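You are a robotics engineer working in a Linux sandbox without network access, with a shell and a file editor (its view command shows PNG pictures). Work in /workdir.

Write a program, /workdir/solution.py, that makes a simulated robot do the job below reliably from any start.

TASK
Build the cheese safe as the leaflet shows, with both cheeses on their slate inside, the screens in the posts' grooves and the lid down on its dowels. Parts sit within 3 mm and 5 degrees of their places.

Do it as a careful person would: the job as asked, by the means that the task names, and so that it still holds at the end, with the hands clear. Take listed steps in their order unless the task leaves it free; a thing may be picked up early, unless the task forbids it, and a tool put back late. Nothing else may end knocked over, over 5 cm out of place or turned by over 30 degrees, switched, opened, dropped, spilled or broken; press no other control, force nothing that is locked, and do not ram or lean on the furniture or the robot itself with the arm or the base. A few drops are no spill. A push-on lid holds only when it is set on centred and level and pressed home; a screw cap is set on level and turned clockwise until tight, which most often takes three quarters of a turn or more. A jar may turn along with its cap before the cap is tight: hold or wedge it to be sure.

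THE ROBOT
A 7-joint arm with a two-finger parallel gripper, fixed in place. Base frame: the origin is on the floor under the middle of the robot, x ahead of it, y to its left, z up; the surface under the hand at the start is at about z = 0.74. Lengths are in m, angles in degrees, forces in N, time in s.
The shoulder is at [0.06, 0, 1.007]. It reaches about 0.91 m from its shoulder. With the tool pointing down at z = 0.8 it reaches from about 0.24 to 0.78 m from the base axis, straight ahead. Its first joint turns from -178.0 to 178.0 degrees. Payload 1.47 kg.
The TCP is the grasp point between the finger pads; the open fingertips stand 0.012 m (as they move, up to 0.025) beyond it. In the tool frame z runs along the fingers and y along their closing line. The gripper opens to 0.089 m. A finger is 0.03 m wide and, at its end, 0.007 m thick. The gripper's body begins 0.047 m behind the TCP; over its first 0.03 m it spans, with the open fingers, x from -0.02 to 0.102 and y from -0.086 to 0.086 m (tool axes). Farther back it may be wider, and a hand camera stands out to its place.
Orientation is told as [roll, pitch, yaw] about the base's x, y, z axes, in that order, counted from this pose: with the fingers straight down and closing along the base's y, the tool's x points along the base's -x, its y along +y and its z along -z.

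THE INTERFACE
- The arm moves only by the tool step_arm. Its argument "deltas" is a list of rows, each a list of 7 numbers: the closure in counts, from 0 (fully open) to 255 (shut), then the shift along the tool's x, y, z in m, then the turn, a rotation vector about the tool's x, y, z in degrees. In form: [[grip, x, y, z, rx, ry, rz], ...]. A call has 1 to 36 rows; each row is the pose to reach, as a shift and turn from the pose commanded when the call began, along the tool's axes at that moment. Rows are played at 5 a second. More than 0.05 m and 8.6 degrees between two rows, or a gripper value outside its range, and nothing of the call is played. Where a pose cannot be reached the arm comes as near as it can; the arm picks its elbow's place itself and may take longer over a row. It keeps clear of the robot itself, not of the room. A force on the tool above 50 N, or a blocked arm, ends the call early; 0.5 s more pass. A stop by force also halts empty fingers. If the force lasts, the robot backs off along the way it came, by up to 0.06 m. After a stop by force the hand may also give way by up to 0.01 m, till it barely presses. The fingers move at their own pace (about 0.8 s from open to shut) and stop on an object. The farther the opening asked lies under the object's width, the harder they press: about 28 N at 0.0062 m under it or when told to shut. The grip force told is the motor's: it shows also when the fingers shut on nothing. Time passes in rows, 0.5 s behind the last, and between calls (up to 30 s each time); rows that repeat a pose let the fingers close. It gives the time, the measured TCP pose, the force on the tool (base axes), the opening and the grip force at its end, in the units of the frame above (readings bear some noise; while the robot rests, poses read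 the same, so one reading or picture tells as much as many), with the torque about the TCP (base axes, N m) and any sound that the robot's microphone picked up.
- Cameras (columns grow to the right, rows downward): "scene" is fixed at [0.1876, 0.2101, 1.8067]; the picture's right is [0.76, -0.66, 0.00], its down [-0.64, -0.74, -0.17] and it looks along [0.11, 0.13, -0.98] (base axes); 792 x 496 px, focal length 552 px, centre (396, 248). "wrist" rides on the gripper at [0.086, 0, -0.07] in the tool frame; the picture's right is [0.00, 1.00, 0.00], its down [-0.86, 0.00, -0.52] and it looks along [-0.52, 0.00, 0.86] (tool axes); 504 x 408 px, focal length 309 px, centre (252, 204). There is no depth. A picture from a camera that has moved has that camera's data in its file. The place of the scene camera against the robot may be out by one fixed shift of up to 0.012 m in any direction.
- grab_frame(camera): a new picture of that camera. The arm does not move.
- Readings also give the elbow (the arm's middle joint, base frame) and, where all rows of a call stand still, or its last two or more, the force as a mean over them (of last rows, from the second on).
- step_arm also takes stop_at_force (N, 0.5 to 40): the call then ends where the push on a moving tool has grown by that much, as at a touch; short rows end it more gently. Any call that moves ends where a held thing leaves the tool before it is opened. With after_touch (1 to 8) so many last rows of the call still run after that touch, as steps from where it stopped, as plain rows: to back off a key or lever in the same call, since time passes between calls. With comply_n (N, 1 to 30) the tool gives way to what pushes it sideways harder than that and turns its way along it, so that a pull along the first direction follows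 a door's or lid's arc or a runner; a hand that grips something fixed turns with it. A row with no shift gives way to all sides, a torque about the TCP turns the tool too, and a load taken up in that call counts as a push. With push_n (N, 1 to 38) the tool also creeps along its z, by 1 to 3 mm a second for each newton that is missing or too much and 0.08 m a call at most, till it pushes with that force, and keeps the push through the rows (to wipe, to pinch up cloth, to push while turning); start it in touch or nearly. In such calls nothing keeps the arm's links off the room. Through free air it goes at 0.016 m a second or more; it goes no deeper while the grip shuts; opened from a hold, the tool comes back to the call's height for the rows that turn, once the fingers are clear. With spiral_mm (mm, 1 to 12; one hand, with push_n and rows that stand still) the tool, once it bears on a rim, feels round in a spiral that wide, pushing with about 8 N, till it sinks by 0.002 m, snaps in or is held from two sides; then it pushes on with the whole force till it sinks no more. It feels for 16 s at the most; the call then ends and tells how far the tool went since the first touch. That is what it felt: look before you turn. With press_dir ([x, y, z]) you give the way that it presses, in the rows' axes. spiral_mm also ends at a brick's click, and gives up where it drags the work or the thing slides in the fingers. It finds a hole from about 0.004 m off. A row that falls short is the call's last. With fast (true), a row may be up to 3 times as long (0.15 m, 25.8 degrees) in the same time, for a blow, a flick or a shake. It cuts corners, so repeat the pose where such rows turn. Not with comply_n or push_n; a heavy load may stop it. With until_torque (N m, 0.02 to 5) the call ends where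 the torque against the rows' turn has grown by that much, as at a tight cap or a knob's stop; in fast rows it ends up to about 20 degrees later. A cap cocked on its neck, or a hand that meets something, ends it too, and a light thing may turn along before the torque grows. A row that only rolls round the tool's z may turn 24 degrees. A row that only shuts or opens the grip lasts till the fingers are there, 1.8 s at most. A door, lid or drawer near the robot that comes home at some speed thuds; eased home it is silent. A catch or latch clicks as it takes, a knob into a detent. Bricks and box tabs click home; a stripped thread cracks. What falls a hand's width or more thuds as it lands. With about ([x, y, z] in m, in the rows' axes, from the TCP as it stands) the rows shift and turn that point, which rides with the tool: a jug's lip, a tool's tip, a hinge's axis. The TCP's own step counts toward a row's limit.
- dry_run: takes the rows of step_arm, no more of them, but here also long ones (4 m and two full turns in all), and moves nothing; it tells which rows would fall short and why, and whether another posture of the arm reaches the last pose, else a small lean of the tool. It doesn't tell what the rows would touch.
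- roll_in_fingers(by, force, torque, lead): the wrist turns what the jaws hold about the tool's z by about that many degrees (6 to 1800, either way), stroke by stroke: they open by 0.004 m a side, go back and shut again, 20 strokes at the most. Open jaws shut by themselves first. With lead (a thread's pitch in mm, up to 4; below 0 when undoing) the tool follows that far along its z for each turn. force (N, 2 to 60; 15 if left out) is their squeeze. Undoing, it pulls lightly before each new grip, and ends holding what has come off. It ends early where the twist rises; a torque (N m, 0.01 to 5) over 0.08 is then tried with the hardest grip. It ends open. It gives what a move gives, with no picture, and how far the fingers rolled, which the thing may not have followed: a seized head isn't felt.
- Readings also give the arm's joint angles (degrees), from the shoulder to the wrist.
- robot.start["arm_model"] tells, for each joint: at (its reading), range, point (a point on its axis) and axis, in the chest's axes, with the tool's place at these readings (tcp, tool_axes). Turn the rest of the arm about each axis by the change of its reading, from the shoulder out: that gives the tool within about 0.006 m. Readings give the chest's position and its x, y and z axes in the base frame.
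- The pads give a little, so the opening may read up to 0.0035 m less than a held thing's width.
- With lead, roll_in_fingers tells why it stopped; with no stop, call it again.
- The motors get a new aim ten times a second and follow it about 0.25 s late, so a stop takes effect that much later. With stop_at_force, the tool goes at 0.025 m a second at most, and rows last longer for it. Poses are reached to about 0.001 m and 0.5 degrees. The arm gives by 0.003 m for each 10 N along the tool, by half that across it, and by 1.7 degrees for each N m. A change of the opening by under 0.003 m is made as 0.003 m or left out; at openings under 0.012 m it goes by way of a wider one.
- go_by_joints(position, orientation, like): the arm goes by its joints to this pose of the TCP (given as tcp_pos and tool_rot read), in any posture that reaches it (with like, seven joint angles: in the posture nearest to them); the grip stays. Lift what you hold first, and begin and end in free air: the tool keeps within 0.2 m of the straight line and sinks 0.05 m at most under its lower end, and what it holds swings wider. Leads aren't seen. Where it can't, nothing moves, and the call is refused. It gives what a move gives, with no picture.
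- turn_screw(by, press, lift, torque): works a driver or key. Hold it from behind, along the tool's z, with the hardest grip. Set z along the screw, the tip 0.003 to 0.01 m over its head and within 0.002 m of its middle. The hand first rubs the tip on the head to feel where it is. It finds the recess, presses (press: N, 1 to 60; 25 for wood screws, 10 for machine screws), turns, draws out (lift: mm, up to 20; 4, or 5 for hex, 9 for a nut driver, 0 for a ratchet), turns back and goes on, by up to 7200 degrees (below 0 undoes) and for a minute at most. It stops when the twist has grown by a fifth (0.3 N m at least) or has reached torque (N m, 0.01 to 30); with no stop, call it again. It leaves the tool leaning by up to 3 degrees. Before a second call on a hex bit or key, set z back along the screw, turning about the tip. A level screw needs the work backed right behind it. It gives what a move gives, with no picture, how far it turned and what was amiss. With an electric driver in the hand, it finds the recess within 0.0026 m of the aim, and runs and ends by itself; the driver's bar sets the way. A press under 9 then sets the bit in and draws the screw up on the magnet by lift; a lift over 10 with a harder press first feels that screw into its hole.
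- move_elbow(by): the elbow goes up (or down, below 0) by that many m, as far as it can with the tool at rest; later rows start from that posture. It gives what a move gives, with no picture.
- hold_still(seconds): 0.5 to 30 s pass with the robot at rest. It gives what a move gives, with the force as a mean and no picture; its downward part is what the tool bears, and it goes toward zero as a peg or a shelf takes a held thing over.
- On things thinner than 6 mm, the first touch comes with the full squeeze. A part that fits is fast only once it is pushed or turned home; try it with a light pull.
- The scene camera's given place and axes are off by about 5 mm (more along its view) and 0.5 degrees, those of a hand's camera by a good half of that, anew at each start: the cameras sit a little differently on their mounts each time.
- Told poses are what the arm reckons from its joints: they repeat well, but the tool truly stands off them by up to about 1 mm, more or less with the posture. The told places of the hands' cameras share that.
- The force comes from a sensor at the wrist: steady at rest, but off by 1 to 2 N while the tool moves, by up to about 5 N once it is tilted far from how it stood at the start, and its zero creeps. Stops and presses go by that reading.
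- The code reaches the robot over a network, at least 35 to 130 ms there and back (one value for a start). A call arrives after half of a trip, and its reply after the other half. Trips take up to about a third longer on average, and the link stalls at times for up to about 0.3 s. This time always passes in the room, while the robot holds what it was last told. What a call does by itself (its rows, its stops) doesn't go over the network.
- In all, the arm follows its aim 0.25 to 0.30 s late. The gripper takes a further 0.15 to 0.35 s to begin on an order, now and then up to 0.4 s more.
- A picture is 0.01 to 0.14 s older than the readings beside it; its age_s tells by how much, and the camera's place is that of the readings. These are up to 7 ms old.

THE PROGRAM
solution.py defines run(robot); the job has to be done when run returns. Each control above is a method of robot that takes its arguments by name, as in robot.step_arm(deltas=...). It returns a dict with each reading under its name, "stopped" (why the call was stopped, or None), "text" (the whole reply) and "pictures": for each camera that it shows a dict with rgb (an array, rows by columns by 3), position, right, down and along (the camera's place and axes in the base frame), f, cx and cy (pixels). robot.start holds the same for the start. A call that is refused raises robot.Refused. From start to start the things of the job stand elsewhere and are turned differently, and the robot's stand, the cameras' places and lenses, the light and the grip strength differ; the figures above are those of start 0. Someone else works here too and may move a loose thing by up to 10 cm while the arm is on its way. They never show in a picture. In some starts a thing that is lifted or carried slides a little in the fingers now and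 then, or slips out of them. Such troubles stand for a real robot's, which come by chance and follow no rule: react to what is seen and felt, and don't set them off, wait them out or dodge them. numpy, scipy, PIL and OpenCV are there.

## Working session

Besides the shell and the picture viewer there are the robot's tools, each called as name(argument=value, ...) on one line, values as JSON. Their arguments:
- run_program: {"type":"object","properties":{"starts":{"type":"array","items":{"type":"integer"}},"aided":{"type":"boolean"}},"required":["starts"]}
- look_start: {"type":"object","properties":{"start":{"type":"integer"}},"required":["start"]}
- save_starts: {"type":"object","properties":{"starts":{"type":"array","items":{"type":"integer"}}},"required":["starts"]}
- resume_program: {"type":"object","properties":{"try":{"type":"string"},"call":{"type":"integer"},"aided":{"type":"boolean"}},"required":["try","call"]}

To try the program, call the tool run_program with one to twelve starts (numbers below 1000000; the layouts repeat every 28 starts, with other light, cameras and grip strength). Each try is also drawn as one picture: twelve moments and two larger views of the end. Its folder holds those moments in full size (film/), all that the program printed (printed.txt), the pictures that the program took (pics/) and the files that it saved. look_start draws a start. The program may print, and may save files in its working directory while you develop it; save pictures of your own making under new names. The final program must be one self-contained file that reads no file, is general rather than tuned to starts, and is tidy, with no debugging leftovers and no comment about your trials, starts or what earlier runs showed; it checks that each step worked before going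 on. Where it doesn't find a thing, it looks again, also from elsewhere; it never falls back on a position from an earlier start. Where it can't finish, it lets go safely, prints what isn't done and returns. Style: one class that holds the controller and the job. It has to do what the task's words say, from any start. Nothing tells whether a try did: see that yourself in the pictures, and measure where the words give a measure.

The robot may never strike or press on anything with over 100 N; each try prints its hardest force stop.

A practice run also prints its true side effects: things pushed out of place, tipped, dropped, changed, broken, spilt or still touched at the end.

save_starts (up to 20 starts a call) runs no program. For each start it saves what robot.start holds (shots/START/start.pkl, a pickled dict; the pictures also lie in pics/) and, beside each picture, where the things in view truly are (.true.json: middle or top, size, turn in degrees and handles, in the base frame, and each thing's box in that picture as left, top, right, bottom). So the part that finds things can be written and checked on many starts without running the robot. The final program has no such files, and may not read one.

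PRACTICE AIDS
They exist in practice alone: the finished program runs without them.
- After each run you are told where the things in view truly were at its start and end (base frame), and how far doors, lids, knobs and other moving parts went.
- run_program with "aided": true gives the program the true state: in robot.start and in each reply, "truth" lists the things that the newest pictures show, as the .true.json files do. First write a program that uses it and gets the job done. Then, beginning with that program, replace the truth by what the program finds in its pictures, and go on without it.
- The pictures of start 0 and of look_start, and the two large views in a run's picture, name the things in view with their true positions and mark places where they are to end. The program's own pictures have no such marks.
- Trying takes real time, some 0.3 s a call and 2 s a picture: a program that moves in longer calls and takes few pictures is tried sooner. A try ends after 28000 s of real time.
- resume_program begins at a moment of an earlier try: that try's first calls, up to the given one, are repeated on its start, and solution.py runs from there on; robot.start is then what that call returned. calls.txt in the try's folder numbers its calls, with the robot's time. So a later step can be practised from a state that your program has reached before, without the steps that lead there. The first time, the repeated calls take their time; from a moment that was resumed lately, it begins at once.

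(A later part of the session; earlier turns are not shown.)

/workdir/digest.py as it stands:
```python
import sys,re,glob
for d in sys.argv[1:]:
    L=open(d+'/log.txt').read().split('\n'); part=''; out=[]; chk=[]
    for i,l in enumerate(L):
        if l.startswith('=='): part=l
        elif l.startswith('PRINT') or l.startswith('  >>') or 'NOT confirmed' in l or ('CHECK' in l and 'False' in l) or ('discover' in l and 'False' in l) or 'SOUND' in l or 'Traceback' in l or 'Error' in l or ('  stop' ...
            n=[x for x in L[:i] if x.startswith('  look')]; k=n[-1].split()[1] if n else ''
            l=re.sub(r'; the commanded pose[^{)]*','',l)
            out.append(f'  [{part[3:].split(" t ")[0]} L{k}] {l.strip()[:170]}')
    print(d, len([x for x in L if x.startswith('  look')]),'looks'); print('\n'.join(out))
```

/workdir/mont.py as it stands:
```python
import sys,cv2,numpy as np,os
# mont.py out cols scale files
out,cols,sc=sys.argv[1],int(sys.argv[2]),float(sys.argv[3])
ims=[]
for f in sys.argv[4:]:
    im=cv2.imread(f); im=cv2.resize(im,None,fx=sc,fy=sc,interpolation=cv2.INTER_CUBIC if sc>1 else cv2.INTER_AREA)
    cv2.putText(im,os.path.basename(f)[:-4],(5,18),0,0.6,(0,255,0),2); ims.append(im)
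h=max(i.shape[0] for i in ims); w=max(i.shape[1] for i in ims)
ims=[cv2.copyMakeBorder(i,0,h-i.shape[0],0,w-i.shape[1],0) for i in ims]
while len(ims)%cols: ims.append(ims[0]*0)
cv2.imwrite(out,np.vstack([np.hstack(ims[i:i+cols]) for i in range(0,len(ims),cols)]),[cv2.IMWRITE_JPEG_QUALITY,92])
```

run_program(starts=[3,4,5,6,7,8,9,10], aided=true)

```text
start 3: the program ran to its end; ended at 417 s after 245 calls; force stops 0; side effects: none; picture: runs/015_start3/film.png
truly, at the start (base frame, m): cheese safe base middle [0.363, 0.437, 0.75], turned -108.0 degrees; grooved post middle [-0.001, 0.61, 0.818], turned -57.0 degrees; grooved post middle [0.031, 0.562, 0.818], turned -57.0 degrees; grooved post middle [0.062, 0.513, 0.818], turned -57.0 degrees; grooved post middle [0.094, 0.464, 0.818], turned -57.0 degrees; short screen middle [0.2, 0.617, 0.805], turned -44.0 degrees; short screen middle [0.228, 0.646, 0.805], turned -44.0 degrees; long screen middle [0.256, 0.675, 0.805], turned -44.0 degrees; long screen middle [0.284, 0.703, 0.805], turned -44.0 degrees; cheese slate middle [0.408, 0.133, 0.775], turned -58.0 degrees; round cheese middle [0.184, 0.304, 0.755], turned 130.0 degrees; square cheese middle [0.479, 0.011, 0.753], turned -21.0 degrees; cheese safe lid middle [0.592, 0.193, 0.762], turned -48.0 degrees; post holder middle [0.047, 0.537, 0.75], turned -57.0 degrees; screen holder middle [0.242, 0.66, 0.754], turned -44.0 degrees
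truly, at the end (base frame, m): cheese safe base middle [0.363, 0.438, 0.75], turned -108.0 degrees; grooved post middle [0.275, 0.376, 0.818], turned -108.0 degrees; grooved post middle [0.399, 0.337, 0.818], turned -108.0 degrees; grooved post middle [0.327, 0.539, 0.818], turned -108.0 degrees; grooved post middle [0.451, 0.499, 0.818], turned -18.0 degrees; short screen middle [0.338, 0.356, 0.817], turned 162.0 degrees; cheese safe lid middle [0.363, 0.437, 0.897], turned -108.0 degrees; cheese safe leaflet middle [0.535, 0.685, 0.873], turned -54.0 degrees; screen holder middle [0.242, 0.66, 0.754], turned -44.0 degrees; post holder middle [0.047, 0.537, 0.75], turned -57.0 degrees
lid: it has moved; trying again
The cheese safe is built.

start 4: the program ran to its end; ended at 78 s after 38 calls; force stops 0; side effects: none; picture: runs/015_start4/film.png
truly, at the start (base frame, m): cheese safe base middle [0.409, 0.398, 0.75], turned 145.0 degrees; grooved post middle [0.089, 0.619, 0.818], turned -40.0 degrees; grooved post middle [0.134, 0.582, 0.818], turned -40.0 degrees; grooved post middle [0.178, 0.545, 0.818], turned -40.0 degrees; grooved post middle [0.223, 0.508, 0.818], turned -40.0 degrees; short screen middle [0.256, 0.616, 0.805], turned -60.0 degrees; short screen middle [0.291, 0.636, 0.805], turned -60.0 degrees; long screen middle [0.326, 0.656, 0.805], turned -60.0 degrees; long screen middle [0.36, 0.676, 0.805], turned -60.0 degrees; cheese slate middle [0.417, 0.131, 0.775], turned -63.0 degrees; round cheese middle [0.323, 0.227, 0.755], turned 0.0 degrees; square cheese middle [0.516, -0.043, 0.753], turned -148.0 degrees; cheese safe lid middle [0.613, 0.206, 0.762], turned -51.0 degrees; post holder middle [0.156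, 0.564, 0.75], turned -40.0 degrees; screen holder middle [0.308, 0.646, 0.754], turned -60.0 degrees
truly, at the end (base frame, m): cheese safe base middle [0.409, 0.398, 0.75], turned 145.0 degrees; grooved post middle [0.089, 0.619, 0.818], turned -40.0 degrees; grooved post middle [0.134, 0.582, 0.818], turned -40.0 degrees; grooved post middle [0.178, 0.545, 0.818], turned -40.0 degrees; grooved post middle [0.223, 0.508, 0.818], turned -40.0 degrees; short screen middle [0.256, 0.616, 0.805], turned -60.0 degrees; short screen middle [0.291, 0.636, 0.805], turned -60.0 degrees; long screen middle [0.326, 0.656, 0.805], turned -60.0 degrees; long screen middle [0.36, 0.676, 0.805], turned -60.0 degrees; cheese slate middle [0.417, 0.131, 0.775], turned -63.0 degrees; round cheese middle [0.323, 0.227, 0.755], turned 0.0 degrees; square cheese middle [0.516, -0.043, 0.753], turned -148.0 degrees; cheese safe lid middle [0.613, 0.206, 0.762], turned -51.0 degrees
Stopped: the post holder is nowhere to be seen.
Not in place: post, post, post, post, slate, round cheese, square cheese, short screen, short screen, long screen, long screen, lid

start 5: the program ran to its end; ended at 438 s after 260 calls; force stops 0; side effects: none; picture: runs/015_start5/film.png
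truly, at the start (base frame, m): cheese safe base middle [0.486, 0.437, 0.75], turned -89.0 degrees; grooved post middle [0.099, 0.559, 0.818], turned -33.0 degrees; grooved post middle [0.147, 0.527, 0.818], turned -33.0 degrees; grooved post middle [0.196, 0.495, 0.818], turned -33.0 degrees; grooved post middle [0.244, 0.463, 0.818], turned -33.0 degrees; short screen middle [0.269, 0.622, 0.805], turned -22.0 degrees; short screen middle [0.284, 0.659, 0.805], turned -22.0 degrees; long screen middle [0.299, 0.696, 0.805], turned -22.0 degrees; long screen middle [0.314, 0.733, 0.805], turned -22.0 degrees; cheese slate middle [0.553, 0.125, 0.775], turned -111.0 degrees; round cheese middle [0.416, 0.248, 0.755], turned 22.0 degrees; square cheese middle [0.668, 0.062, 0.753], turned 47.0 degrees; cheese safe lid middle [0.724, 0.232, 0.762], turned -40.0 degrees; post holder middle [0.172, 0.511, 0.75], turned -33.0 degrees; screen holder middle [0.292, 0.678, 0.754], turned -22.0 degrees
truly, at the end (base frame, m): cheese safe base middle [0.486, 0.437, 0.75], turned -89.0 degrees; grooved post middle [0.422, 0.351, 0.818], turned -90.0 degrees; grooved post middle [0.551, 0.352, 0.818], turned -89.0 degrees; grooved post middle [0.42, 0.521, 0.818], turned 1.0 degrees; cheese safe lid middle [0.486, 0.438, 0.897], turned -90.0 degrees; cheese safe leaflet middle [0.752, 0.589, 0.873], turned -45.0 degrees; screen holder middle [0.304, 0.704, 0.754], turned -22.0 degrees; post holder middle [0.172, 0.511, 0.75], turned -33.0 degrees
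lid: it has moved; trying again
The cheese safe is built.

start 6: the program ran to its end; ended at 409 s after 237 calls; force stops 0; side effects: none; picture: runs/015_start6/film.png
truly, at the start (base frame, m): cheese safe base middle [0.46, 0.313, 0.75], turned -155.0 degrees; grooved post middle [0.116, 0.541, 0.818], turned -46.0 degrees; grooved post middle [0.156, 0.499, 0.818], turned -46.0 degrees; grooved post middle [0.196, 0.457, 0.818], turned -46.0 degrees; grooved post middle [0.236, 0.416, 0.818], turned -46.0 degrees; short screen middle [0.252, 0.538, 0.805], turned -49.0 degrees; short screen middle [0.283, 0.564, 0.805], turned -49.0 degrees; long screen middle [0.313, 0.59, 0.805], turned -49.0 degrees; long screen middle [0.343, 0.616, 0.805], turned -49.0 degrees; cheese slate middle [0.474, 0.075, 0.775], turned -55.0 degrees; round cheese middle [0.553, -0.107, 0.755], turned 106.0 degrees; square cheese middle [0.588, -0.037, 0.753], turned 137.0 degrees; cheese safe lid middle [0.699, 0.132, 0.762], turned -72.0 degrees
truly, at the end (base frame, m): cheese safe base middle [0.46, 0.313, 0.75], turned -155.0 degrees; grooved post middle [0.411, 0.217, 0.818], turned -65.0 degrees; grooved post middle [0.355, 0.335, 0.818], turned -65.0 degrees; grooved post middle [0.565, 0.29, 0.818], turned -65.0 degrees; grooved post middle [0.509, 0.408, 0.818], turned 25.0 degrees; cheese safe lid middle [0.46, 0.313, 0.897], turned 25.0 degrees; cheese safe leaflet middle [0.567, 0.577, 0.873], turned -51.0 degrees; screen holder middle [0.298, 0.577, 0.754], turned -49.0 degrees; post holder middle [0.176, 0.478, 0.75], turned -46.0 degrees
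The cheese safe is built.

start 7: the program ran to its end; ended at 159 s after 87 calls; force stops 0; side effects: safe post on the floor; safe post on the floor; picture: runs/015_start7/film.png
truly, at the start (base frame, m): cheese safe base middle [0.367, 0.481, 0.75], turned 5.0 degrees; grooved post middle [-0.01, 0.614, 0.818], turned -46.0 degrees; grooved post middle [0.03, 0.572, 0.818], turned -46.0 degrees; grooved post middle [0.07, 0.53, 0.818], turned -46.0 degrees; grooved post middle [0.11, 0.488, 0.818], turned -46.0 degrees; short screen middle [0.109, 0.677, 0.805], turned -51.0 degrees; short screen middle [0.141, 0.702, 0.805], turned -51.0 degrees; long screen middle [0.172, 0.727, 0.805], turned -51.0 degrees; long screen middle [0.203, 0.752, 0.805], turned -51.0 degrees; cheese slate middle [0.427, 0.216, 0.775], turned -43.0 degrees; round cheese middle [0.408, 0.107, 0.755], turned 138.0 degrees; square cheese middle [0.504, 0.055, 0.753], turned -42.0 degrees; cheese safe lid middle [0.632, 0.267, 0.762], turned -136.0 degrees
truly, at the end (base frame, m): cheese safe base middle [0.367, 0.481, 0.75], turned 5.0 degrees; grooved post middle [-0.121, 0.64, 0.012], turned -7.0 degrees; grooved post middle [-0.216, 0.547, 0.012], turned -158.0 degrees; grooved post middle [0.277, 0.539, 0.818], turned -85.0 degrees; grooved post middle [0.446, 0.553, 0.818], turned -85.0 degrees; short screen middle [0.109, 0.677, 0.805], turned -51.0 degrees; short screen middle [0.141, 0.702, 0.805], turned -51.0 degrees; long screen middle [0.172, 0.727, 0.805], turned -51.0 degrees; long screen middle [0.203, 0.752, 0.805], turned -51.0 degrees; cheese slate middle [0.427, 0.216, 0.775], turned -43.0 degrees; round cheese middle [0.408, 0.107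, 0.755], turned 138.0 degrees; square cheese middle [0.504, 0.055, 0.753], turned -42.0 degrees; cheese safe lid middle [0.632, 0.267, 0.762], turned -136.0 degrees
post: the arm was stopped (stopped in row 10: the held thing left the tool; the commanded pose is now the measured one); trying again
Stopped: the post is nowhere to be seen.
Not in place: post, post, slate, round cheese, square cheese, short screen, short screen, long screen, long screen, lid

start 8: the program ran to its end; ended at 218 s after 126 calls; force stops 0; side effects: none; picture: runs/015_start8/film.png
truly, at the start (base frame, m): cheese safe base middle [0.482, 0.165, 0.75], turned -93.0 degrees; grooved post middle [0.305, 0.534, 0.818], turned -86.0 degrees; grooved post middle [0.309, 0.476, 0.818], turned -86.0 degrees; grooved post middle [0.312, 0.418, 0.818], turned -86.0 degrees; grooved post middle [0.316, 0.36, 0.818], turned -86.0 degrees; short screen middle [0.435, 0.492, 0.805], turned -93.0 degrees; short screen middle [0.475, 0.49, 0.805], turned -93.0 degrees; long screen middle [0.515, 0.488, 0.805], turned -93.0 degrees; long screen middle [0.555, 0.486, 0.805], turned -93.0 degrees; cheese slate middle [0.392, -0.046, 0.775], turned -165.0 degrees; round cheese middle [0.453, -0.167, 0.755], turned 28.0 degrees; square cheese middle [0.442, -0.253, 0.753], turned -101.0 degrees; cheese safe lid middle [0.615, -0.128, 0.762], turned 9.0 degrees; post holder middle [0.311, 0.447, 0.75], turned -86.0 degrees; screen holder middle [0.495, 0.489, 0.754], turned -93.0 degrees; cheese safe leaflet middle [0.791, 0.295, 0.873], turned -83.0 degrees
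truly, at the end (base frame, m): cheese safe base middle [0.482, 0.166, 0.75], turned -93.0 degrees; grooved post middle [0.305, 0.534, 0.818], turned -86.0 degrees; grooved post middle [0.309, 0.476, 0.818], turned -86.0 degrees; grooved post middle [0.313, 0.417, 0.818], turned -86.0 degrees; grooved post middle [0.551, 0.247, 0.818], turned 177.0 degrees; short screen middle [0.435, 0.492, 0.805], turned -93.0 degrees; short screen middle [0.475, 0.49, 0.805], turned -93.0 degrees; long screen middle [0.515, 0.488, 0.805], turned -93.0 degrees; long screen middle [0.555, 0.486, 0.805], turned -93.0 degrees; cheese slate middle [0.392, -0.046, 0.775], turned -165.0 degrees; round cheese middle [0.453, -0.167, 0.755], turned 28.0 degrees; square cheese middle [0.442, -0.253, 0.753], turned -101.0 degrees; cheese safe lid middle [0.615, -0.128, 0.762], turned 9.0 degrees; cheese safe leaflet middle [0.791, 0.295, 0.873], turned -83.0 degrees; screen holder middle [0.495, 0.489, 0.754], turned -93.0 degrees; post holder middle [0.31, 0.447, 0.75], turned -86.0 degrees
post: the arm was stopped (stopped in row 9: the held thing left the tool; the commanded pose is now the measured one); trying again
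post: the fingers met something; trying again
post: the fingers met something; trying again
post: the fingers met something; trying again
post: the fingers met something; trying again
post: the fingers met something; trying again
post: the fingers met something; trying again
post: the fingers met something; trying again
Stopped: the post won't go into its place.
Not in place: post, post, post, slate, round cheese, square cheese, short screen, short screen, long screen, long screen, lid

start 9: the program ran to its end; ended at 84 s after 40 calls; force stops 0; side effects: none; picture: runs/015_start9/film.png
truly, at the start (base frame, m): cheese safe base middle [0.345, 0.394, 0.75], turned -60.0 degrees; grooved post middle [0.025, 0.624, 0.818], turned -42.0 degrees; grooved post middle [0.068, 0.585, 0.818], turned -42.0 degrees; grooved post middle [0.111, 0.546, 0.818], turned -42.0 degrees; grooved post middle [0.154, 0.507, 0.818], turned -42.0 degrees; short screen middle [0.216, 0.627, 0.805], turned -43.0 degrees; short screen middle [0.243, 0.657, 0.805], turned -43.0 degrees; long screen middle [0.27, 0.686, 0.805], turned -43.0 degrees; long screen middle [0.297, 0.715, 0.805], turned -43.0 degrees; cheese slate middle [0.421, 0.141, 0.775], turned 98.0 degrees; round cheese middle [0.451, -0.014, 0.755], turned -127.0 degrees; square cheese middle [0.534, 0.011, 0.753], turned -65.0 degrees; cheese safe lid middle [0.585, 0.224, 0.762], turned -54.0 degrees
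truly, at the end (base frame, m): cheese safe base middle [0.345, 0.394, 0.75], turned -60.0 degrees; grooved post middle [0.025, 0.624, 0.818], turned -42.0 degrees; grooved post middle [0.068, 0.585, 0.818], turned -42.0 degrees; grooved post middle [0.111, 0.546, 0.818], turned -42.0 degrees; grooved post middle [0.154, 0.507, 0.818], turned -42.0 degrees; short screen middle [0.216, 0.627, 0.805], turned -43.0 degrees; short screen middle [0.243, 0.657, 0.805], turned -43.0 degrees; long screen middle [0.27, 0.686, 0.805], turned -43.0 degrees; long screen middle [0.297, 0.715, 0.805], turned -43.0 degrees; cheese slate middle [0.421, 0.141, 0.775], turned 98.0 degrees; round cheese middle [0.451, -0.014, 0.755], turned -127.0 degrees; square cheese middle [0.534, 0.011, 0.753], turned -65.0 degrees; cheese safe lid middle [0.585, 0.224, 0.762], turned -54.0 degrees
Stopped: the square cheese is nowhere to be seen.
Not in place: post, post, post, post, slate, round cheese, square cheese, short screen, short screen, long screen, long screen, lid

start 10: the program ran to its end; ended at 203 s after 111 calls; force stops 0; side effects: none; picture: runs/015_start10/film.png
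truly, at the start (base frame, m): cheese safe base middle [0.385, 0.32, 0.75], turned 128.0 degrees; grooved post middle [0.081, 0.595, 0.818], turned -45.0 degrees; grooved post middle [0.123, 0.554, 0.818], turned -45.0 degrees; grooved post middle [0.164, 0.513, 0.818], turned -45.0 degrees; grooved post middle [0.205, 0.472, 0.818], turned -45.0 degrees; short screen middle [0.308, 0.564, 0.805], turned -40.0 degrees; short screen middle [0.333, 0.595, 0.805], turned -40.0 degrees; long screen middle [0.359, 0.626, 0.805], turned -40.0 degrees; long screen middle [0.385, 0.656, 0.805], turned -40.0 degrees; cheese slate middle [0.417, 0.098, 0.775], turned -59.0 degrees; round cheese middle [0.365, 0.016, 0.755], turned 131.0 degrees; square cheese middle [0.457, -0.06, 0.753], turned -107.0 degrees; cheese safe lid middle [0.639, 0.101, 0.762], turned -136.0 degrees; cheese safe leaflet middle [0.688, 0.524, 0.873], turned -55.0 degrees; screen holder middle [0.346, 0.61, 0.754], turned -40.0 degrees
truly, at the end (base frame, m): cheese safe base middle [0.385, 0.32, 0.75], turned 128.0 degrees; grooved post middle [0.196, 0.499, 0.772], turned -155.0 degrees; grooved post middle [0.282, 0.348, 0.818], turned -52.0 degrees; grooved post middle [0.488, 0.293, 0.818], turned -53.0 degrees; grooved post middle [0.385, 0.427, 0.818], turned -52.0 degrees; short screen middle [0.308, 0.564, 0.805], turned -40.0 degrees; short screen middle [0.333, 0.595, 0.805], turned -40.0 degrees; long screen middle [0.359, 0.626, 0.805], turned -40.0 degrees; long screen middle [0.385, 0.656, 0.805], turned -40.0 degrees; cheese slate middle [0.417, 0.098, 0.775], turned -59.0 degrees; round cheese middle [0.365, 0.016, 0.755], turned 131.0 degrees; square cheese middle [0.457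, -0.06, 0.753], turned -107.0 degrees; cheese safe lid middle [0.639, 0.101, 0.762], turned -136.0 degrees
post: the arm was stopped (stopped in row 11: the held thing left the tool; the commanded pose is now the measured one); trying again
Stopped: the post is nowhere to be seen.
Not in place: post, slate, round cheese, square cheese, short screen, short screen, long screen, long screen, lid
```

```bash
cd /workdir && python digest.py $(ls -dv runs/015_*)
```

```text
runs/015_start3 68 looks
  [lid L61] NOT confirmed lid [0.78]
  [lid L61] PRINT lid: it has moved; trying again
  [lid L68] NOT confirmed base [0.34]
  [lid L68] PRINT The cheese safe is built.
runs/015_start4 18 looks
  [ L7] discover post holder False None
  [ L7] >> find post holder
  [ L12] discover post holder False None
  [ L18] discover post holder False None
  [ L18] PRINT Stopped: the post holder is nowhere to be seen.
  [ L18] PRINT Not in place: post, post, post, post, slate, round cheese, square cheese, short screen, short screen, long screen, long screen, lid
runs/015_start5 71 looks
  [short screen L50] >> work_in short screen
  [long screen L53] >> bring_nearer long screen
  [long screen L59] >> bring_nearer long screen
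  [lid L64] NOT confirmed lid [0.78]
  [lid L64] PRINT lid: it has moved; trying again
  [lid L71] NOT confirmed base [0.34]
  [lid L71] PRINT The cheese safe is built.
runs/015_start6 67 looks
  [square cheese L39] NOT confirmed base [0.48]
  [lid L67] NOT confirmed base [0.32]
  [lid L67] PRINT The cheese safe is built.
runs/015_start7 29 looks
  [post L16] stop stopped in row 10: the held thing left the tool{} short [-286.3  263.9  121.5   -0.    -0.1  110.4] F [0.1, 0.3, -0.2] open 0.0 t 114.8 call 57
  [post L16] PRINT post: the arm was stopped (stopped in row 10: the held thing left the tool); trying again
  [post L17] NOT confirmed post [0.22]
  [post L17] >> recover post
  [post L17] >> find post
  [post L18] discover post False ([0.097, 0.573, 0.937], -65)
  [post L23] discover post False ([0.097, 0.573, 0.937], -65)
  [post L29] discover post False ([0.097, 0.573, 0.937], -65)
  [post L29] PRINT Stopped: the post is nowhere to be seen.
  [post L29] PRINT Not in place: post, post, slate, round cheese, square cheese, short screen, short screen, long screen, long screen, lid
runs/015_start8 39 looks
  [ L7] discover square cheese False None
  [ L7] >> find square cheese
  [post L19] stop stopped in row 9: the held thing left the tool{} short [170.8 318.9 121.5   0.1  -0.    5.8] F [-0.4, -0.3, 0.1] open 0.0 t 113.6 call 55
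  [post L19] PRINT post: the arm was stopped (stopped in row 9: the held thing left the tool); trying again
  [post L20] NOT confirmed post [0.2]
  [post L20] >> recover post
  [post L20] >> find post
  [post L21] discover post False ([0.356, 0.387, 0.937], -87)
  [post L26] discover post False ([0.356, 0.387, 0.937], -87)
  [post L33] PRINT post: the fingers met something; trying again
  [post L34] PRINT post: the fingers met something; trying again
  [post L35] PRINT post: the fingers met something; trying again
  [post L36] PRINT post: the fingers met something; trying again
  [post L37] PRINT post: the fingers met something; trying again
  [post L38] PRINT post: the fingers met something; trying again
  [post L39] PRINT post: the fingers met something; trying again
  [post L39] PRINT Stopped: the post won't go into its place.
  [post L39] PRINT Not in place: post, post, post, slate, round cheese, square cheese, short screen, short screen, long screen, long screen, lid
runs/015_start9 18 looks
  [ L7] discover square cheese False None
  [ L7] >> find square cheese
  [ L12] discover square cheese False None
  [ L18] discover square cheese False None
  [ L18] PRINT Stopped: the square cheese is nowhere to be seen.
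  [ L18] PRINT Not in place: post, post, post, post, slate, round cheese, square cheese, short screen, short screen, long screen, long screen, lid
runs/015_start10 37 looks
  [post L20] stop stopped in row 11: the held thing left the tool{} short [-82.1 352.  122.8   0.1  -0.    6. ] F [-0.2, 0.6, -0.1] open 0.0 t 144.7 call 73
  [post L20] PRINT post: the arm was stopped (stopped in row 11: the held thing left the tool); trying again
  [post L21] NOT confirmed post [0.12]
  [post L21] >> recover post
  [post L21] >> find post
  [post L23] NOT confirmed post [0.71]
  [post L23] >> recover post
  [post L23] >> find post
  [post L25] NOT confirmed post [0.5]
  [post L25] >> recover post
  [post L25] >> find post
  [post L26] discover post False ([0.143, 0.523, 0.74], -29)
  [post L31] discover post False ([0.143, 0.523, 0.74], -29)
  [post L37] discover post False ([0.143, 0.523, 0.74], -29)
  [post L37] PRINT Stopped: the post is nowhere to be seen.
  [post L37] PRINT Not in place: post, slate, round cheese, square cheese, short screen, short screen, long screen, long screen, lid
```

```bash
cd /workdir && for s in 7 8 10; do grep -B7 "left the tool; the commanded pose is now the measured one {}" runs/015_start$s/log.txt | cut -c1-200; n=$(grep "left the tool.*call" runs/015_start$s/log.txt | sed 's/.*call //'); sed -n "$((n-5)),$((n+1))p" runs/015_start$s/calls.txt; done; ls runs/015_start7 | grep -v "^L"; ls runs | sed 's/_.*//' | uniq -c; grep -l "left the tool" runs/0{0*,10,11,12,13}_*/*.txt
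```

```text
  CHECK post True [ 0.  -0.3  0.4  0.1  0.   0.1]
== post t 102.1 call 50
  grasp tilt 0 effort 0.05 seat 0.06 stretch 0.505
  look 16 call 52 t=105.2 z=0.920 r=0.573 tw=-40 tilt=0 J3=0 open=0.0419 gf=0.1
    match post holder q=0.91 moved [-0.2 -0.   0.   0.   0.   0. ] | vs truth [-1.   0.1  0. ] yaw -0.0 tilt 0
    match post q=0.88 moved [-0.   0.1  0.1  0.1  0.1 -0.2] | vs truth [-1.1 -0.1 -0.2] yaw -0.3 tilt 0
  grip 0.0000 -> 0.0241 27.7 F [-0.2, 0.1, 0.1]
  stop stopped in row 10: the held thing left the tool; the commanded pose is now the measured one {} short [-286.3  263.9  121.5   -0.    -0.1  110.4] F [0.1, 0.3, -0.2] open 0.0 t 114.8 call 57
52 105.2 s grab_frame
53 106.8 s step_arm
54 109.6 s step_arm
55 111.0 s step_arm
56 112.3 s step_arm
57 114.8 s step_arm
58 116.2 s step_arm
  CHECK post True [ 0.2  0.3 -0.5 -0.1  0.3 -0. ]
== post t 100.3 call 48
  grasp tilt 0 effort 0.25 seat 0.00 stretch 0.422
  look 19 call 50 t=103.8 z=0.921 r=0.487 tw=55 tilt=0 J3=-5 open=0.0419 gf=0.2
    match post holder q=0.92 moved [-0.3 -0.9  0.   0.   0.  -0. ] | vs truth [-1.  -0.1  0. ] yaw -0.3 tilt 0
    match post q=0.89 moved [ 0.   0.2  0.2  0.1  0.1 -0.2] | vs truth [-0.1 -0.2 -0. ] yaw -0.5 tilt 0
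  grip 0.0000 -> 0.024 28.0 F [-0.2, 0.2, 0.1]
  stop stopped in row 9: the held thing left the tool; the commanded pose is now the measured one {} short [170.8 318.9 121.5   0.1  -0.    5.8] F [-0.4, -0.3, 0.1] open 0.0 t 113.6 call 55
50 103.9 s grab_frame
51 105.5 s step_arm
52 108.3 s step_arm
53 109.7 s step_arm
54 111.2 s step_arm
55 113.6 s step_arm
56 115.2 s step_arm
  CHECK post True [ 0.1  0.  -1.2 -0.5 -0.   0.4]
== post t 129.7 call 66
  grasp tilt 0 effort 0.06 seat 0.00 stretch 0.526
  look 20 call 68 t=133.7 z=0.920 r=0.594 tw=43 tilt=0 J3=-24 open=0.042 gf=0.1
    match post holder q=0.91 moved [ 0.   0.2  0.   0.   0.  -0. ] | vs truth [ 0.2 -0.4  0. ] yaw 0.3 tilt 0
    match post q=0.88 moved [ 0.   0.3  0.1  0.2 -0.  -0.1] | vs truth [ 0.3 -0.4 -0.2] yaw 0.2 tilt 0
  grip 0.0000 -> 0.0241 27.6 F [-0.1, 0.1, 0.0]
  stop stopped in row 11: the held thing left the tool; the commanded pose is now the measured one {} short [-82.1 352.  122.8   0.1  -0.    6. ] F [-0.2, 0.6, -0.1] open 0.0 t 144.7 call 73
68 133.8 s grab_frame
69 135.2 s step_arm
70 138.1 s step_arm
71 140.1 s step_arm
72 141.7 s step_arm
73 144.7 s step_arm
74 146.2 s step_arm
calls.txt
film
film.png
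log.txt
pics
printed.txt
solution.py
      1 002
      1 004
      1 005
      1 006
      1 007
      1 008
      1 009
      2 010
     12 011
      6 012
     10 013
      3 014
      8 015
runs/007_start11/printed.txt
runs/011_start11/printed.txt
runs/011_start12/printed.txt
runs/011_start13/printed.txt
runs/011_start7/printed.txt
runs/011_start9/printed.txt
runs/012_start12/log.txt
runs/012_start7/log.txt
```

```bash
cd /workdir && python mont.py v/m.png 3 1 runs/015_start7/L016.png runs/015_start7/L018.png runs/015_start8/L020.png runs/015_start8/L021.png runs/015_start10/L021.png runs/015_start10/L022.png
```

```text
(no output)
```

View /workdir/v/m.png

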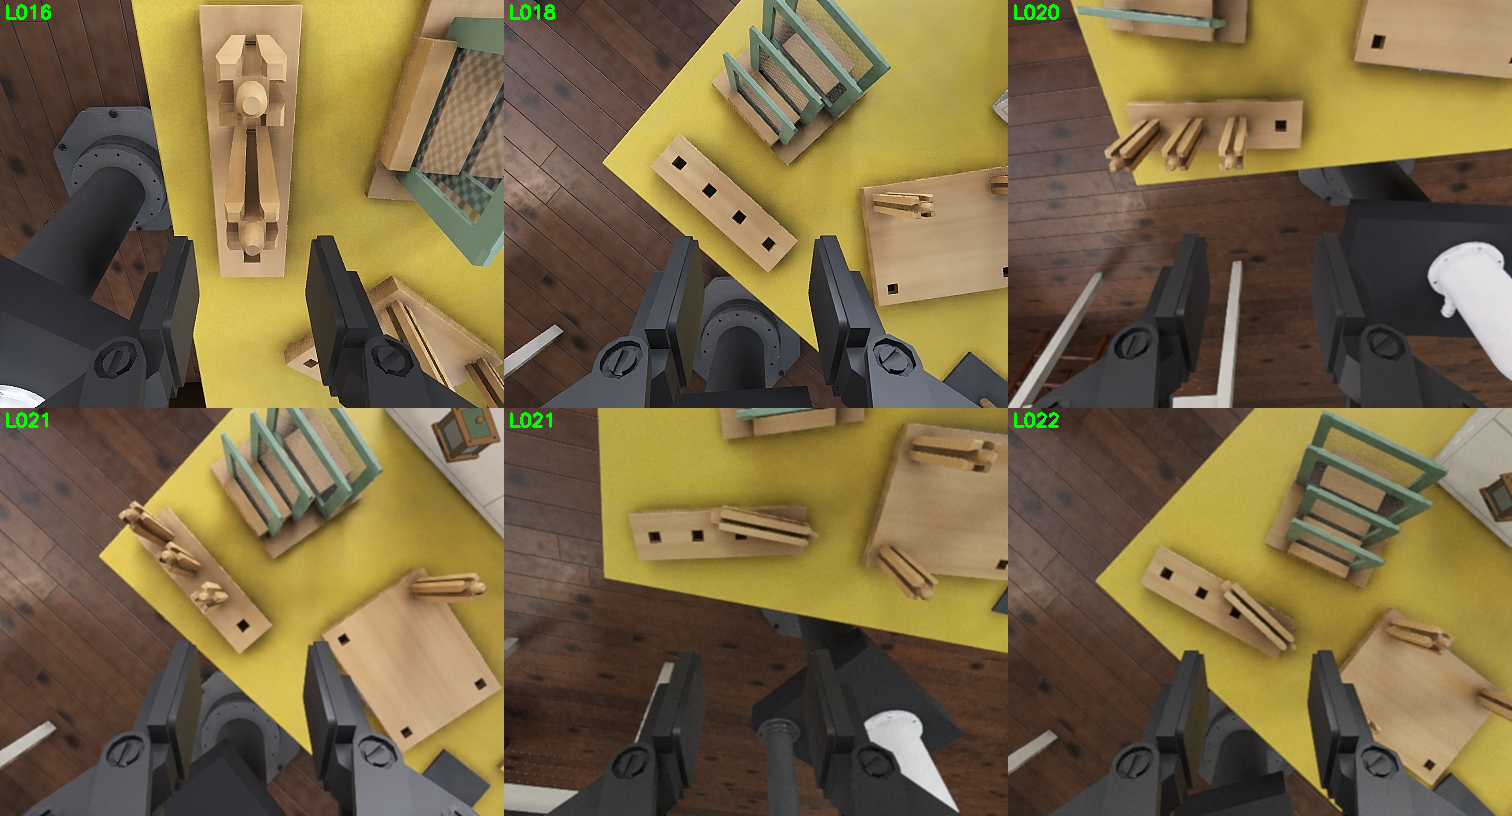

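```bash
cd /workdir && grep -n "def pick" -A32 job0.py | head -70; grep -n "def carry" -A22 job0.py | head -40; grep -h -B4 -A3 "left the tool" runs/012_start7/log.txt runs/012_start12/log.txt | cut -c1-220
```

```text
23:    def pick(s,t,f,op,shut=0,up=0.04,zs=0.94):
24-        s.cur=t;s.held=None;s.g=cnt(op)
25-        for _ in range(4):
26-            c=list(t['centre']);G=f(t)
27-            s.go(G@pose((0,0,-up)),zs);s.note('pre',name=f'{s.n:02d}a')
28-            if np.linalg.norm(np.subtract(c,t['centre']))<0.002: break
29-        if not s.move(G,stop_at_force=5): s.say('blocked');return None
30-        s.grip(shut);s.held=t['name'];s.say('grip '+t['name']);return G
31-    def lift(s,z):
32-        s.move(shifted(s.cmd,z=0.025),v=0.015) and s.go(shifted(s.cmd,z=max(0,z-s.cmd[2,3])));s.note('lifted',name=f'{s.n:02d}b')
33-        if s.o['opening']<0.003 or s.o['gripper_force']<1.5: s.say('LOST in lift');s.lost();return False
34-        return True
35-    def lost(s):
36-        s.go(shifted(s.cmd,z=0.08));s.note('lost',name=f'{s.n:02d}x');s.note('lost','scene',f'{s.n:02d}y');s.n+=1
37-    def put(s,f,over,zs,op,force=5):
38-        H=f();s.go(shifted(H,z=over),zs);s.note('over',name=f'{s.n:02d}c')
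39-        if s.o['opening']<0.003 or s.o['gripper_force']<1.5: s.say('LOST in carry');s.lost();return False
40-        H=f();s.go(shifted(H,z=over));s.move(shifted(H,z=-0.003),stop_at_force=force);print('  put dz',round(s.T[2,3]-H[2,3],4),s.o['force'],s.o['opening'])
41-        s.snap(f'{s.n:02d}d')
42-        s.grip(op);s.go(shifted(s.cmd,z=0.05));s.g=cnt(op);h=s.held
43-        s.o['opening']=0;s.note('after',name=f'{s.n:02d}e');print('  in base',inv(s.base())@np.r_[s.cur['centre'],1],wrap(s.cur['yaw']-s.K('cheese safe base')[0]['yaw']),s.cur['tilt']);s.n+=1
44-    def run(s):
45-        s.known=[dict(t) for t in s.truth];s.held=None;s.cur=None
46-        for a in (15,45,80):
47-            s.go(pose((0.06+0.52*np.cos(np.radians(a)),0.52*np.sin(np.radians(a)),1.12),a-180,-10)@DOWN,1.05)
48-            s.snap(f'S{a}')
49-            for t in s.truth:
50-                if not any(u['name']==t['name'] and np.linalg.norm(np.subtract(u['centre'],t['centre']))<0.01 for u in s.known): s.known.append(dict(t));print('new',t)
51-        corners=sorted([(x,y) for x in(-.085,.085) for y in(-.065,.065)],key=lambda c:-rad((s.base()@[*c,0,1])))
52-        for t,c in zip(s.K('grooved post'),corners):
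53-            l=-12 if rad(s.base()@[*c,0,1])>0.68 else 0
54-            L=pose(pitch=l)
55-            if stretch(s.best(s.base()@pose((*c,0.10))@DOWN,90)@L)>stretch(s.best(s.base()@pose((*c,0.10))@DOWN,90)@inv(L)): L=inv(L)
25 was grooved post [0.03, 0.572, 0.818] now [([0.071, 0.53, 0.792], -46.0, 69), ([0.118, 0.482, 0.792], -46.0, 69), ([0.166, 0.429, 0.762], 134.0, 101)]
LOST t 468.2 p [0.1103, 0.4882, 0.9108] [-0.1, -0.1, -46.1] F [0.1, 0.3, -0.4] T [-0.01, 0.02, 0.01] open 0.0 23.0 el 1.291 
27 was grooved post [0.11, 0.488, 0.818] now [([0.071, 0.53, 0.792], -46.0, 69), ([0.118, 0.482, 0.792], -46.0, 69), ([0.166, 0.429, 0.762], 134.0, 101)]
joints [94.1, 29.8, 3.3, 74.2, -1.6, 76.2, -36.6] None 472.7 [-0.0007  0.0002 -0.0001]
  ! stopped in row 6: the held thing left the tool; the commanded pose is now the measured one t 533.3 [-0.0098, 0.6141, 0.9449]  None [-0.0001  0.0002  0.0061]
LOST t 533.3 p [-0.0098, 0.6141, 0.9449] [0.1, 0.1, -46.0] F [-0.1, -0.4, -0.3] T [0.06, -0.01, 0.01] open 0.0 23.0 el 1.2333 
31 was grooved post [-0.01, 0.614, 0.818] now [([-0.114, 0.591, 0.012], -26.0, 90), ([0.071, 0.531, 0.792], -46.0, 69), ([0.117, 0.482, 0.792], -46.0, 69), ([0.166, 0.429, 0.762], 134.0, 101)]
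cycles 33
--
joints [82.8, 15.1, 2.8, 95.5, -1.0, 69.4, -59.1] None 557.9 [ 0.0003 -0.0003 -0.0002]
LOST t 601.3 p [0.1533, 0.6333, 0.9109] [0.1, -0.2, -52.1] F [-0.4, 0.0, -0.2] T [-0.01, -0.06, -0.01] open 0.0 22.2 el 1.21 
34 was short screen [0.154, 0.633, 0.805] now [([0.19, 0.66, 0.801], -52.0, 54), ([0.212, 0.679, 0.809], -53.0, 47)]
joints [92.5, 29.8, 2.9, 74.2, -1.5, 76.0, -49.5] None 621.7 [ 0.     -0.0005 -0.0004]
  ! stopped in row 5: the held thing left the tool; the commanded pose is now the measured one t 648.5 [0.0575, 0.5819, 0.9285]  None [-0.0002 -0.0012  0.0225]
LOST t 648.5 p [0.0575, 0.5819, 0.9285] [0.3, 0.1, -35.0] F [-0.7, 0.1, -0.2] T [-0.01, -0.11, 0.01] open 0.0 22.7 el 1.2559 
37 was grooved post [0.058, 0.583, 0.818] now [([0.057, 0.583, 0.818], -29.0, 0), ([0.14, 0.526, 0.811], -35.0, 41), ([0.175, 0.5, 0.817], -35.0, 27)]
LOST t 660.4 p [0.106, 0.5494, 0.9114] [-0.1, 0.0, -34.9] F [-0.2, 0.1, -0.2] T [0.0, -0.04, 0.01] open 0.0 21.1 el 1.2691 
```

```bash
cd /workdir && grep -A3 "correction" runs/015_start4/log.txt | cut -c1-200;  grep -B2 "discover post holder" runs/015_start4/log.txt | tail -7 | cut -c1-200; grep -B2 "discover square" runs/015_start9/log.txt runs/015_start8/log.txt -h | cut -c1-200; grep -B3 "NOT confirmed lid" runs/015_start[35]/log.txt -h | cut -c1-200; cat dev.py
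```

```text
  correction [-1.7 -1.   2.7  0.1  0.3 -0.2] base yaw 145.0 label [-0.83, -4.71]
    search 0.86
    match post holder q=0.21 moved [-5.6 -1.   0.   0.   0.  -3.6] | vs truth [ 218.5 -206.2    0. ] yaw 1.7 tilt 0
    discover post holder False None
    search 0.87
    match post holder q=0.23 moved [ 8.5 -5.6  0.   0.   0.   0.8] | vs truth [ 227.4 -216.8    0. ] yaw 5.0 tilt 0
    discover post holder False None
--
    search 0.86
    match post holder q=0.24 moved [-3.2 -0.5  0.   0.   0.  -2.2] 
    discover post holder False None
    search 0.57
    match square cheese q=0.11 moved [ 4.1  3.7  0.   0.   0.  -0.3] | vs truth [308.8 280.3  -0.5] yaw -36.7 tilt 0
    discover square cheese False None
--
    search 0.58
    match square cheese q=0.18 moved [ 1.1 -0.9  0.   0.   0.   0.6] | vs truth [-140.9  680.8   -0.5] yaw 8.4 tilt 0
    discover square cheese False None
--
    search 0.57
    match square cheese q=0.17 moved [-3.4  3.5  0.   0.   0.   0.3] | vs truth [ 43.6 753.   -0.5] yaw 42.5 tilt 0
    discover square cheese False None
--
    search 0.60
    match square cheese q=0.36 moved [ 2.   3.2  0.   0.   0.  20.9] | vs truth [17.1  0.7 -0.5] yaw 6.2 tilt 0
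    discover square cheese False None
--
    search 0.93
    match square cheese q=0.68 moved [ 3.8  0.5  0.   0.   0.  -1.4] | vs truth [-0.5  0.4 -0.5] yaw 0.2 tilt 0
    discover square cheese True ([0.442, -0.253, 0.74], -11)
    match lid q=0.94 moved [0.4 0.  0.  0.  0.  0. ] | vs truth [ 0.  -0.2 -0.4] yaw -0.3 tilt 0
  look 61 call 221 t=385.7 z=0.785 r=0.566 tw=-52 tilt=0 J3=-10 open=0.06 gf=0.1
    match lid q=0.47 moved [ 1.3  0.3  0.   0.   0.  -0. ] | vs truth [-1.   0.6 -0.4] yaw -0.4 tilt 0
    NOT confirmed lid [0.78]
--
    match lid q=0.93 moved [-0.2 -0.5  0.   0.   0.   0.1] | vs truth [ 0.3  0.4 -0.4] yaw 0.1 tilt 0
  look 64 call 236 t=407.2 z=0.785 r=0.702 tw=-61 tilt=0 J3=2 open=0.06 gf=0.1
    match lid q=0.44 moved [-0.2  0.2  0.   0.   0.  -0.1] | vs truth [ 0.3  0.1 -0.4] yaw 0.0 tilt 0
    NOT confirmed lid [0.78]
import pickle,glob,time,sys,os
exec(''.join(open(f'/workdir/src/{n}.py').read() for n in ('a_head','b_shapes','c_vision')))
_shape=shape
def shape(solids,*a,**k):
    m=_shape(solids,*a,**k);m.solid_colours=[-1 if s[0] is None else s[0] for s in solids];return m
np.set_printoptions(precision=4,suppress=True,linewidth=170)
rng=np.random.default_rng(0)
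SHORT,LONG=screen_shape(0.058),screen_shape(0.078)
M={'cheese safe base':base_shape(),'grooved post':post_shape(),'short screen':SHORT,'long screen':LONG,'cheese slate':slate_shape(),
   'round cheese':round_shape(),'square cheese':square_shape(),'cheese safe lid':lid_shape(),'post holder':holder_shape(),'screen holder':rack_shape()}
def tpose(t):
    z=t['foot_top_z'][0]
    if t['name']=='grooved post': z=t['centre'][2]-0.058
    return pose(*t['centre'][:2],z,t['yaw'])
def load(f,corr=np.eye(4)):
    o=pickle.load(open(f,'rb'));r=o['reading'];a=r['tool_rot']
    if f[-5]=='e' and r['opening']==0: r['opening']=[.045]*5+[.06]*2+[.022]*4+[.06];r['opening']=r['opening'][int(f[-7:-5])]
    pic=list(o['pictures'].values())[0]
    v=make_view(pic,pose(*r['tcp_pos'],a[2],a[1],a[0])@DOWN,r['opening'],corr)
    v.rgb=pic['rgb'];v.truth=[t for t in o.get('truth',[]) if t['name'] in M];v.name=f;v.reading=r
    return v
def overlay(v,items,others=(),size=700,crop=True,pad=10):
    es=[edge_evidence(m,T,v,[o for o in list(others)+list(items) if o[1] is not T]) for m,T in items];es=[e for e in es if e]
    if not es: return np.zeros((50,50,3),np.uint8)
    uv=np.vstack([e.pixels for e in es]);H,W=v.free.shape
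    lo=np.clip(uv.min(0)-pad,0,[W-20,H-20]).astype(int) if crop else np.array([0,0]);hi=np.clip(uv.max(0)+pad,20,[W,H]).astype(int) if crop else np.array([W,H])
    s=size/(hi-lo).max()
    im=cv2.resize(v.rgb[lo[1]:hi[1],lo[0]:hi[0],::-1],None,fx=s,fy=s,interpolation=cv2.INTER_CUBIC)
    for c in cv2.findContours(v.free,cv2.RETR_LIST,cv2.CHAIN_APPROX_SIMPLE)[0]: cv2.polylines(im,[((c[:,0]-lo+.5)*s).astype(np.int32)],True,(255,128,0),1)
    for e in es:
        for p,r in zip((e.pixels-lo+.5)*s-.5,e.rim): cv2.circle(im,(int(round(p[0])),int(round(p[1]))),1,(255,0,255) if r else (255,255,0),-1)
    return im
def sheet(ims,name,cols=3):
    h=max(i.shape[0] for i in ims); w=max(i.shape[1] for i in ims)
    if len(ims)<=cols: cv2.imwrite(name,np.hstack([cv2.copyMakeBorder(i,0,h-i.shape[0],0,4,0) for i in ims]),[1,92]);return
    ims=[cv2.copyMakeBorder(i,0,h-i.shape[0],0,w-i.shape[1],0) for i in ims]
    while len(ims)%cols: ims.append(ims[0]*0)
    cv2.imwrite(name,np.vstack([np.hstack(ims[i:i+cols]) for i in range(0,len(ims),cols)]),[1,92])
COL=np.array([(0,220,220),(90,140,200),(80,200,80),(120,100,100),(255,255,255),(0,100,255),(255,0,0),(0,0,0),(40,40,110)])
def classes(v): return (v.shares@COL+(1-v.shares.sum(-1))[...,None]*np.array([255,0,255])).astype(np.uint8)
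def T1(v,name): return tpose([t for t in v.truth if t['name']==name][0])
def err(A,B,sym=180):
    d=step_between(A,B);return np.r_[d[:3]*1000,d[3:5],wrap(d[5],sym)].round(2)

def calib(d):
    f=f'{d}/corr.npy'
    if not os.path.exists(f):
        names=('S0','S1','S2','C0','C1','C2') if '013' in d else ('S45','00b','00c','00e','01c','01e','02c','03c','02e','03e')
        vs=[load(f'{d}/{n}.pkl') for n in names if os.path.exists(f'{d}/{n}.pkl')]
        B=[T1(v,'cheese safe base') for v in vs if any(t['name']=='cheese safe base' for t in v.truth)][0]
        np.save(f,camera_correction(M['cheese safe base'],B,vs,rng)[0])
    return np.load(f)
```

```bash
cd /workdir && python mont.py v/m.png 3 1 runs/015_start4/L001.png runs/015_start4/L002.png runs/015_start9/L004.png runs/015_start8/L004.png runs/015_start3/L061.png runs/015_start5/L064.png
```

```text
(no output)
```

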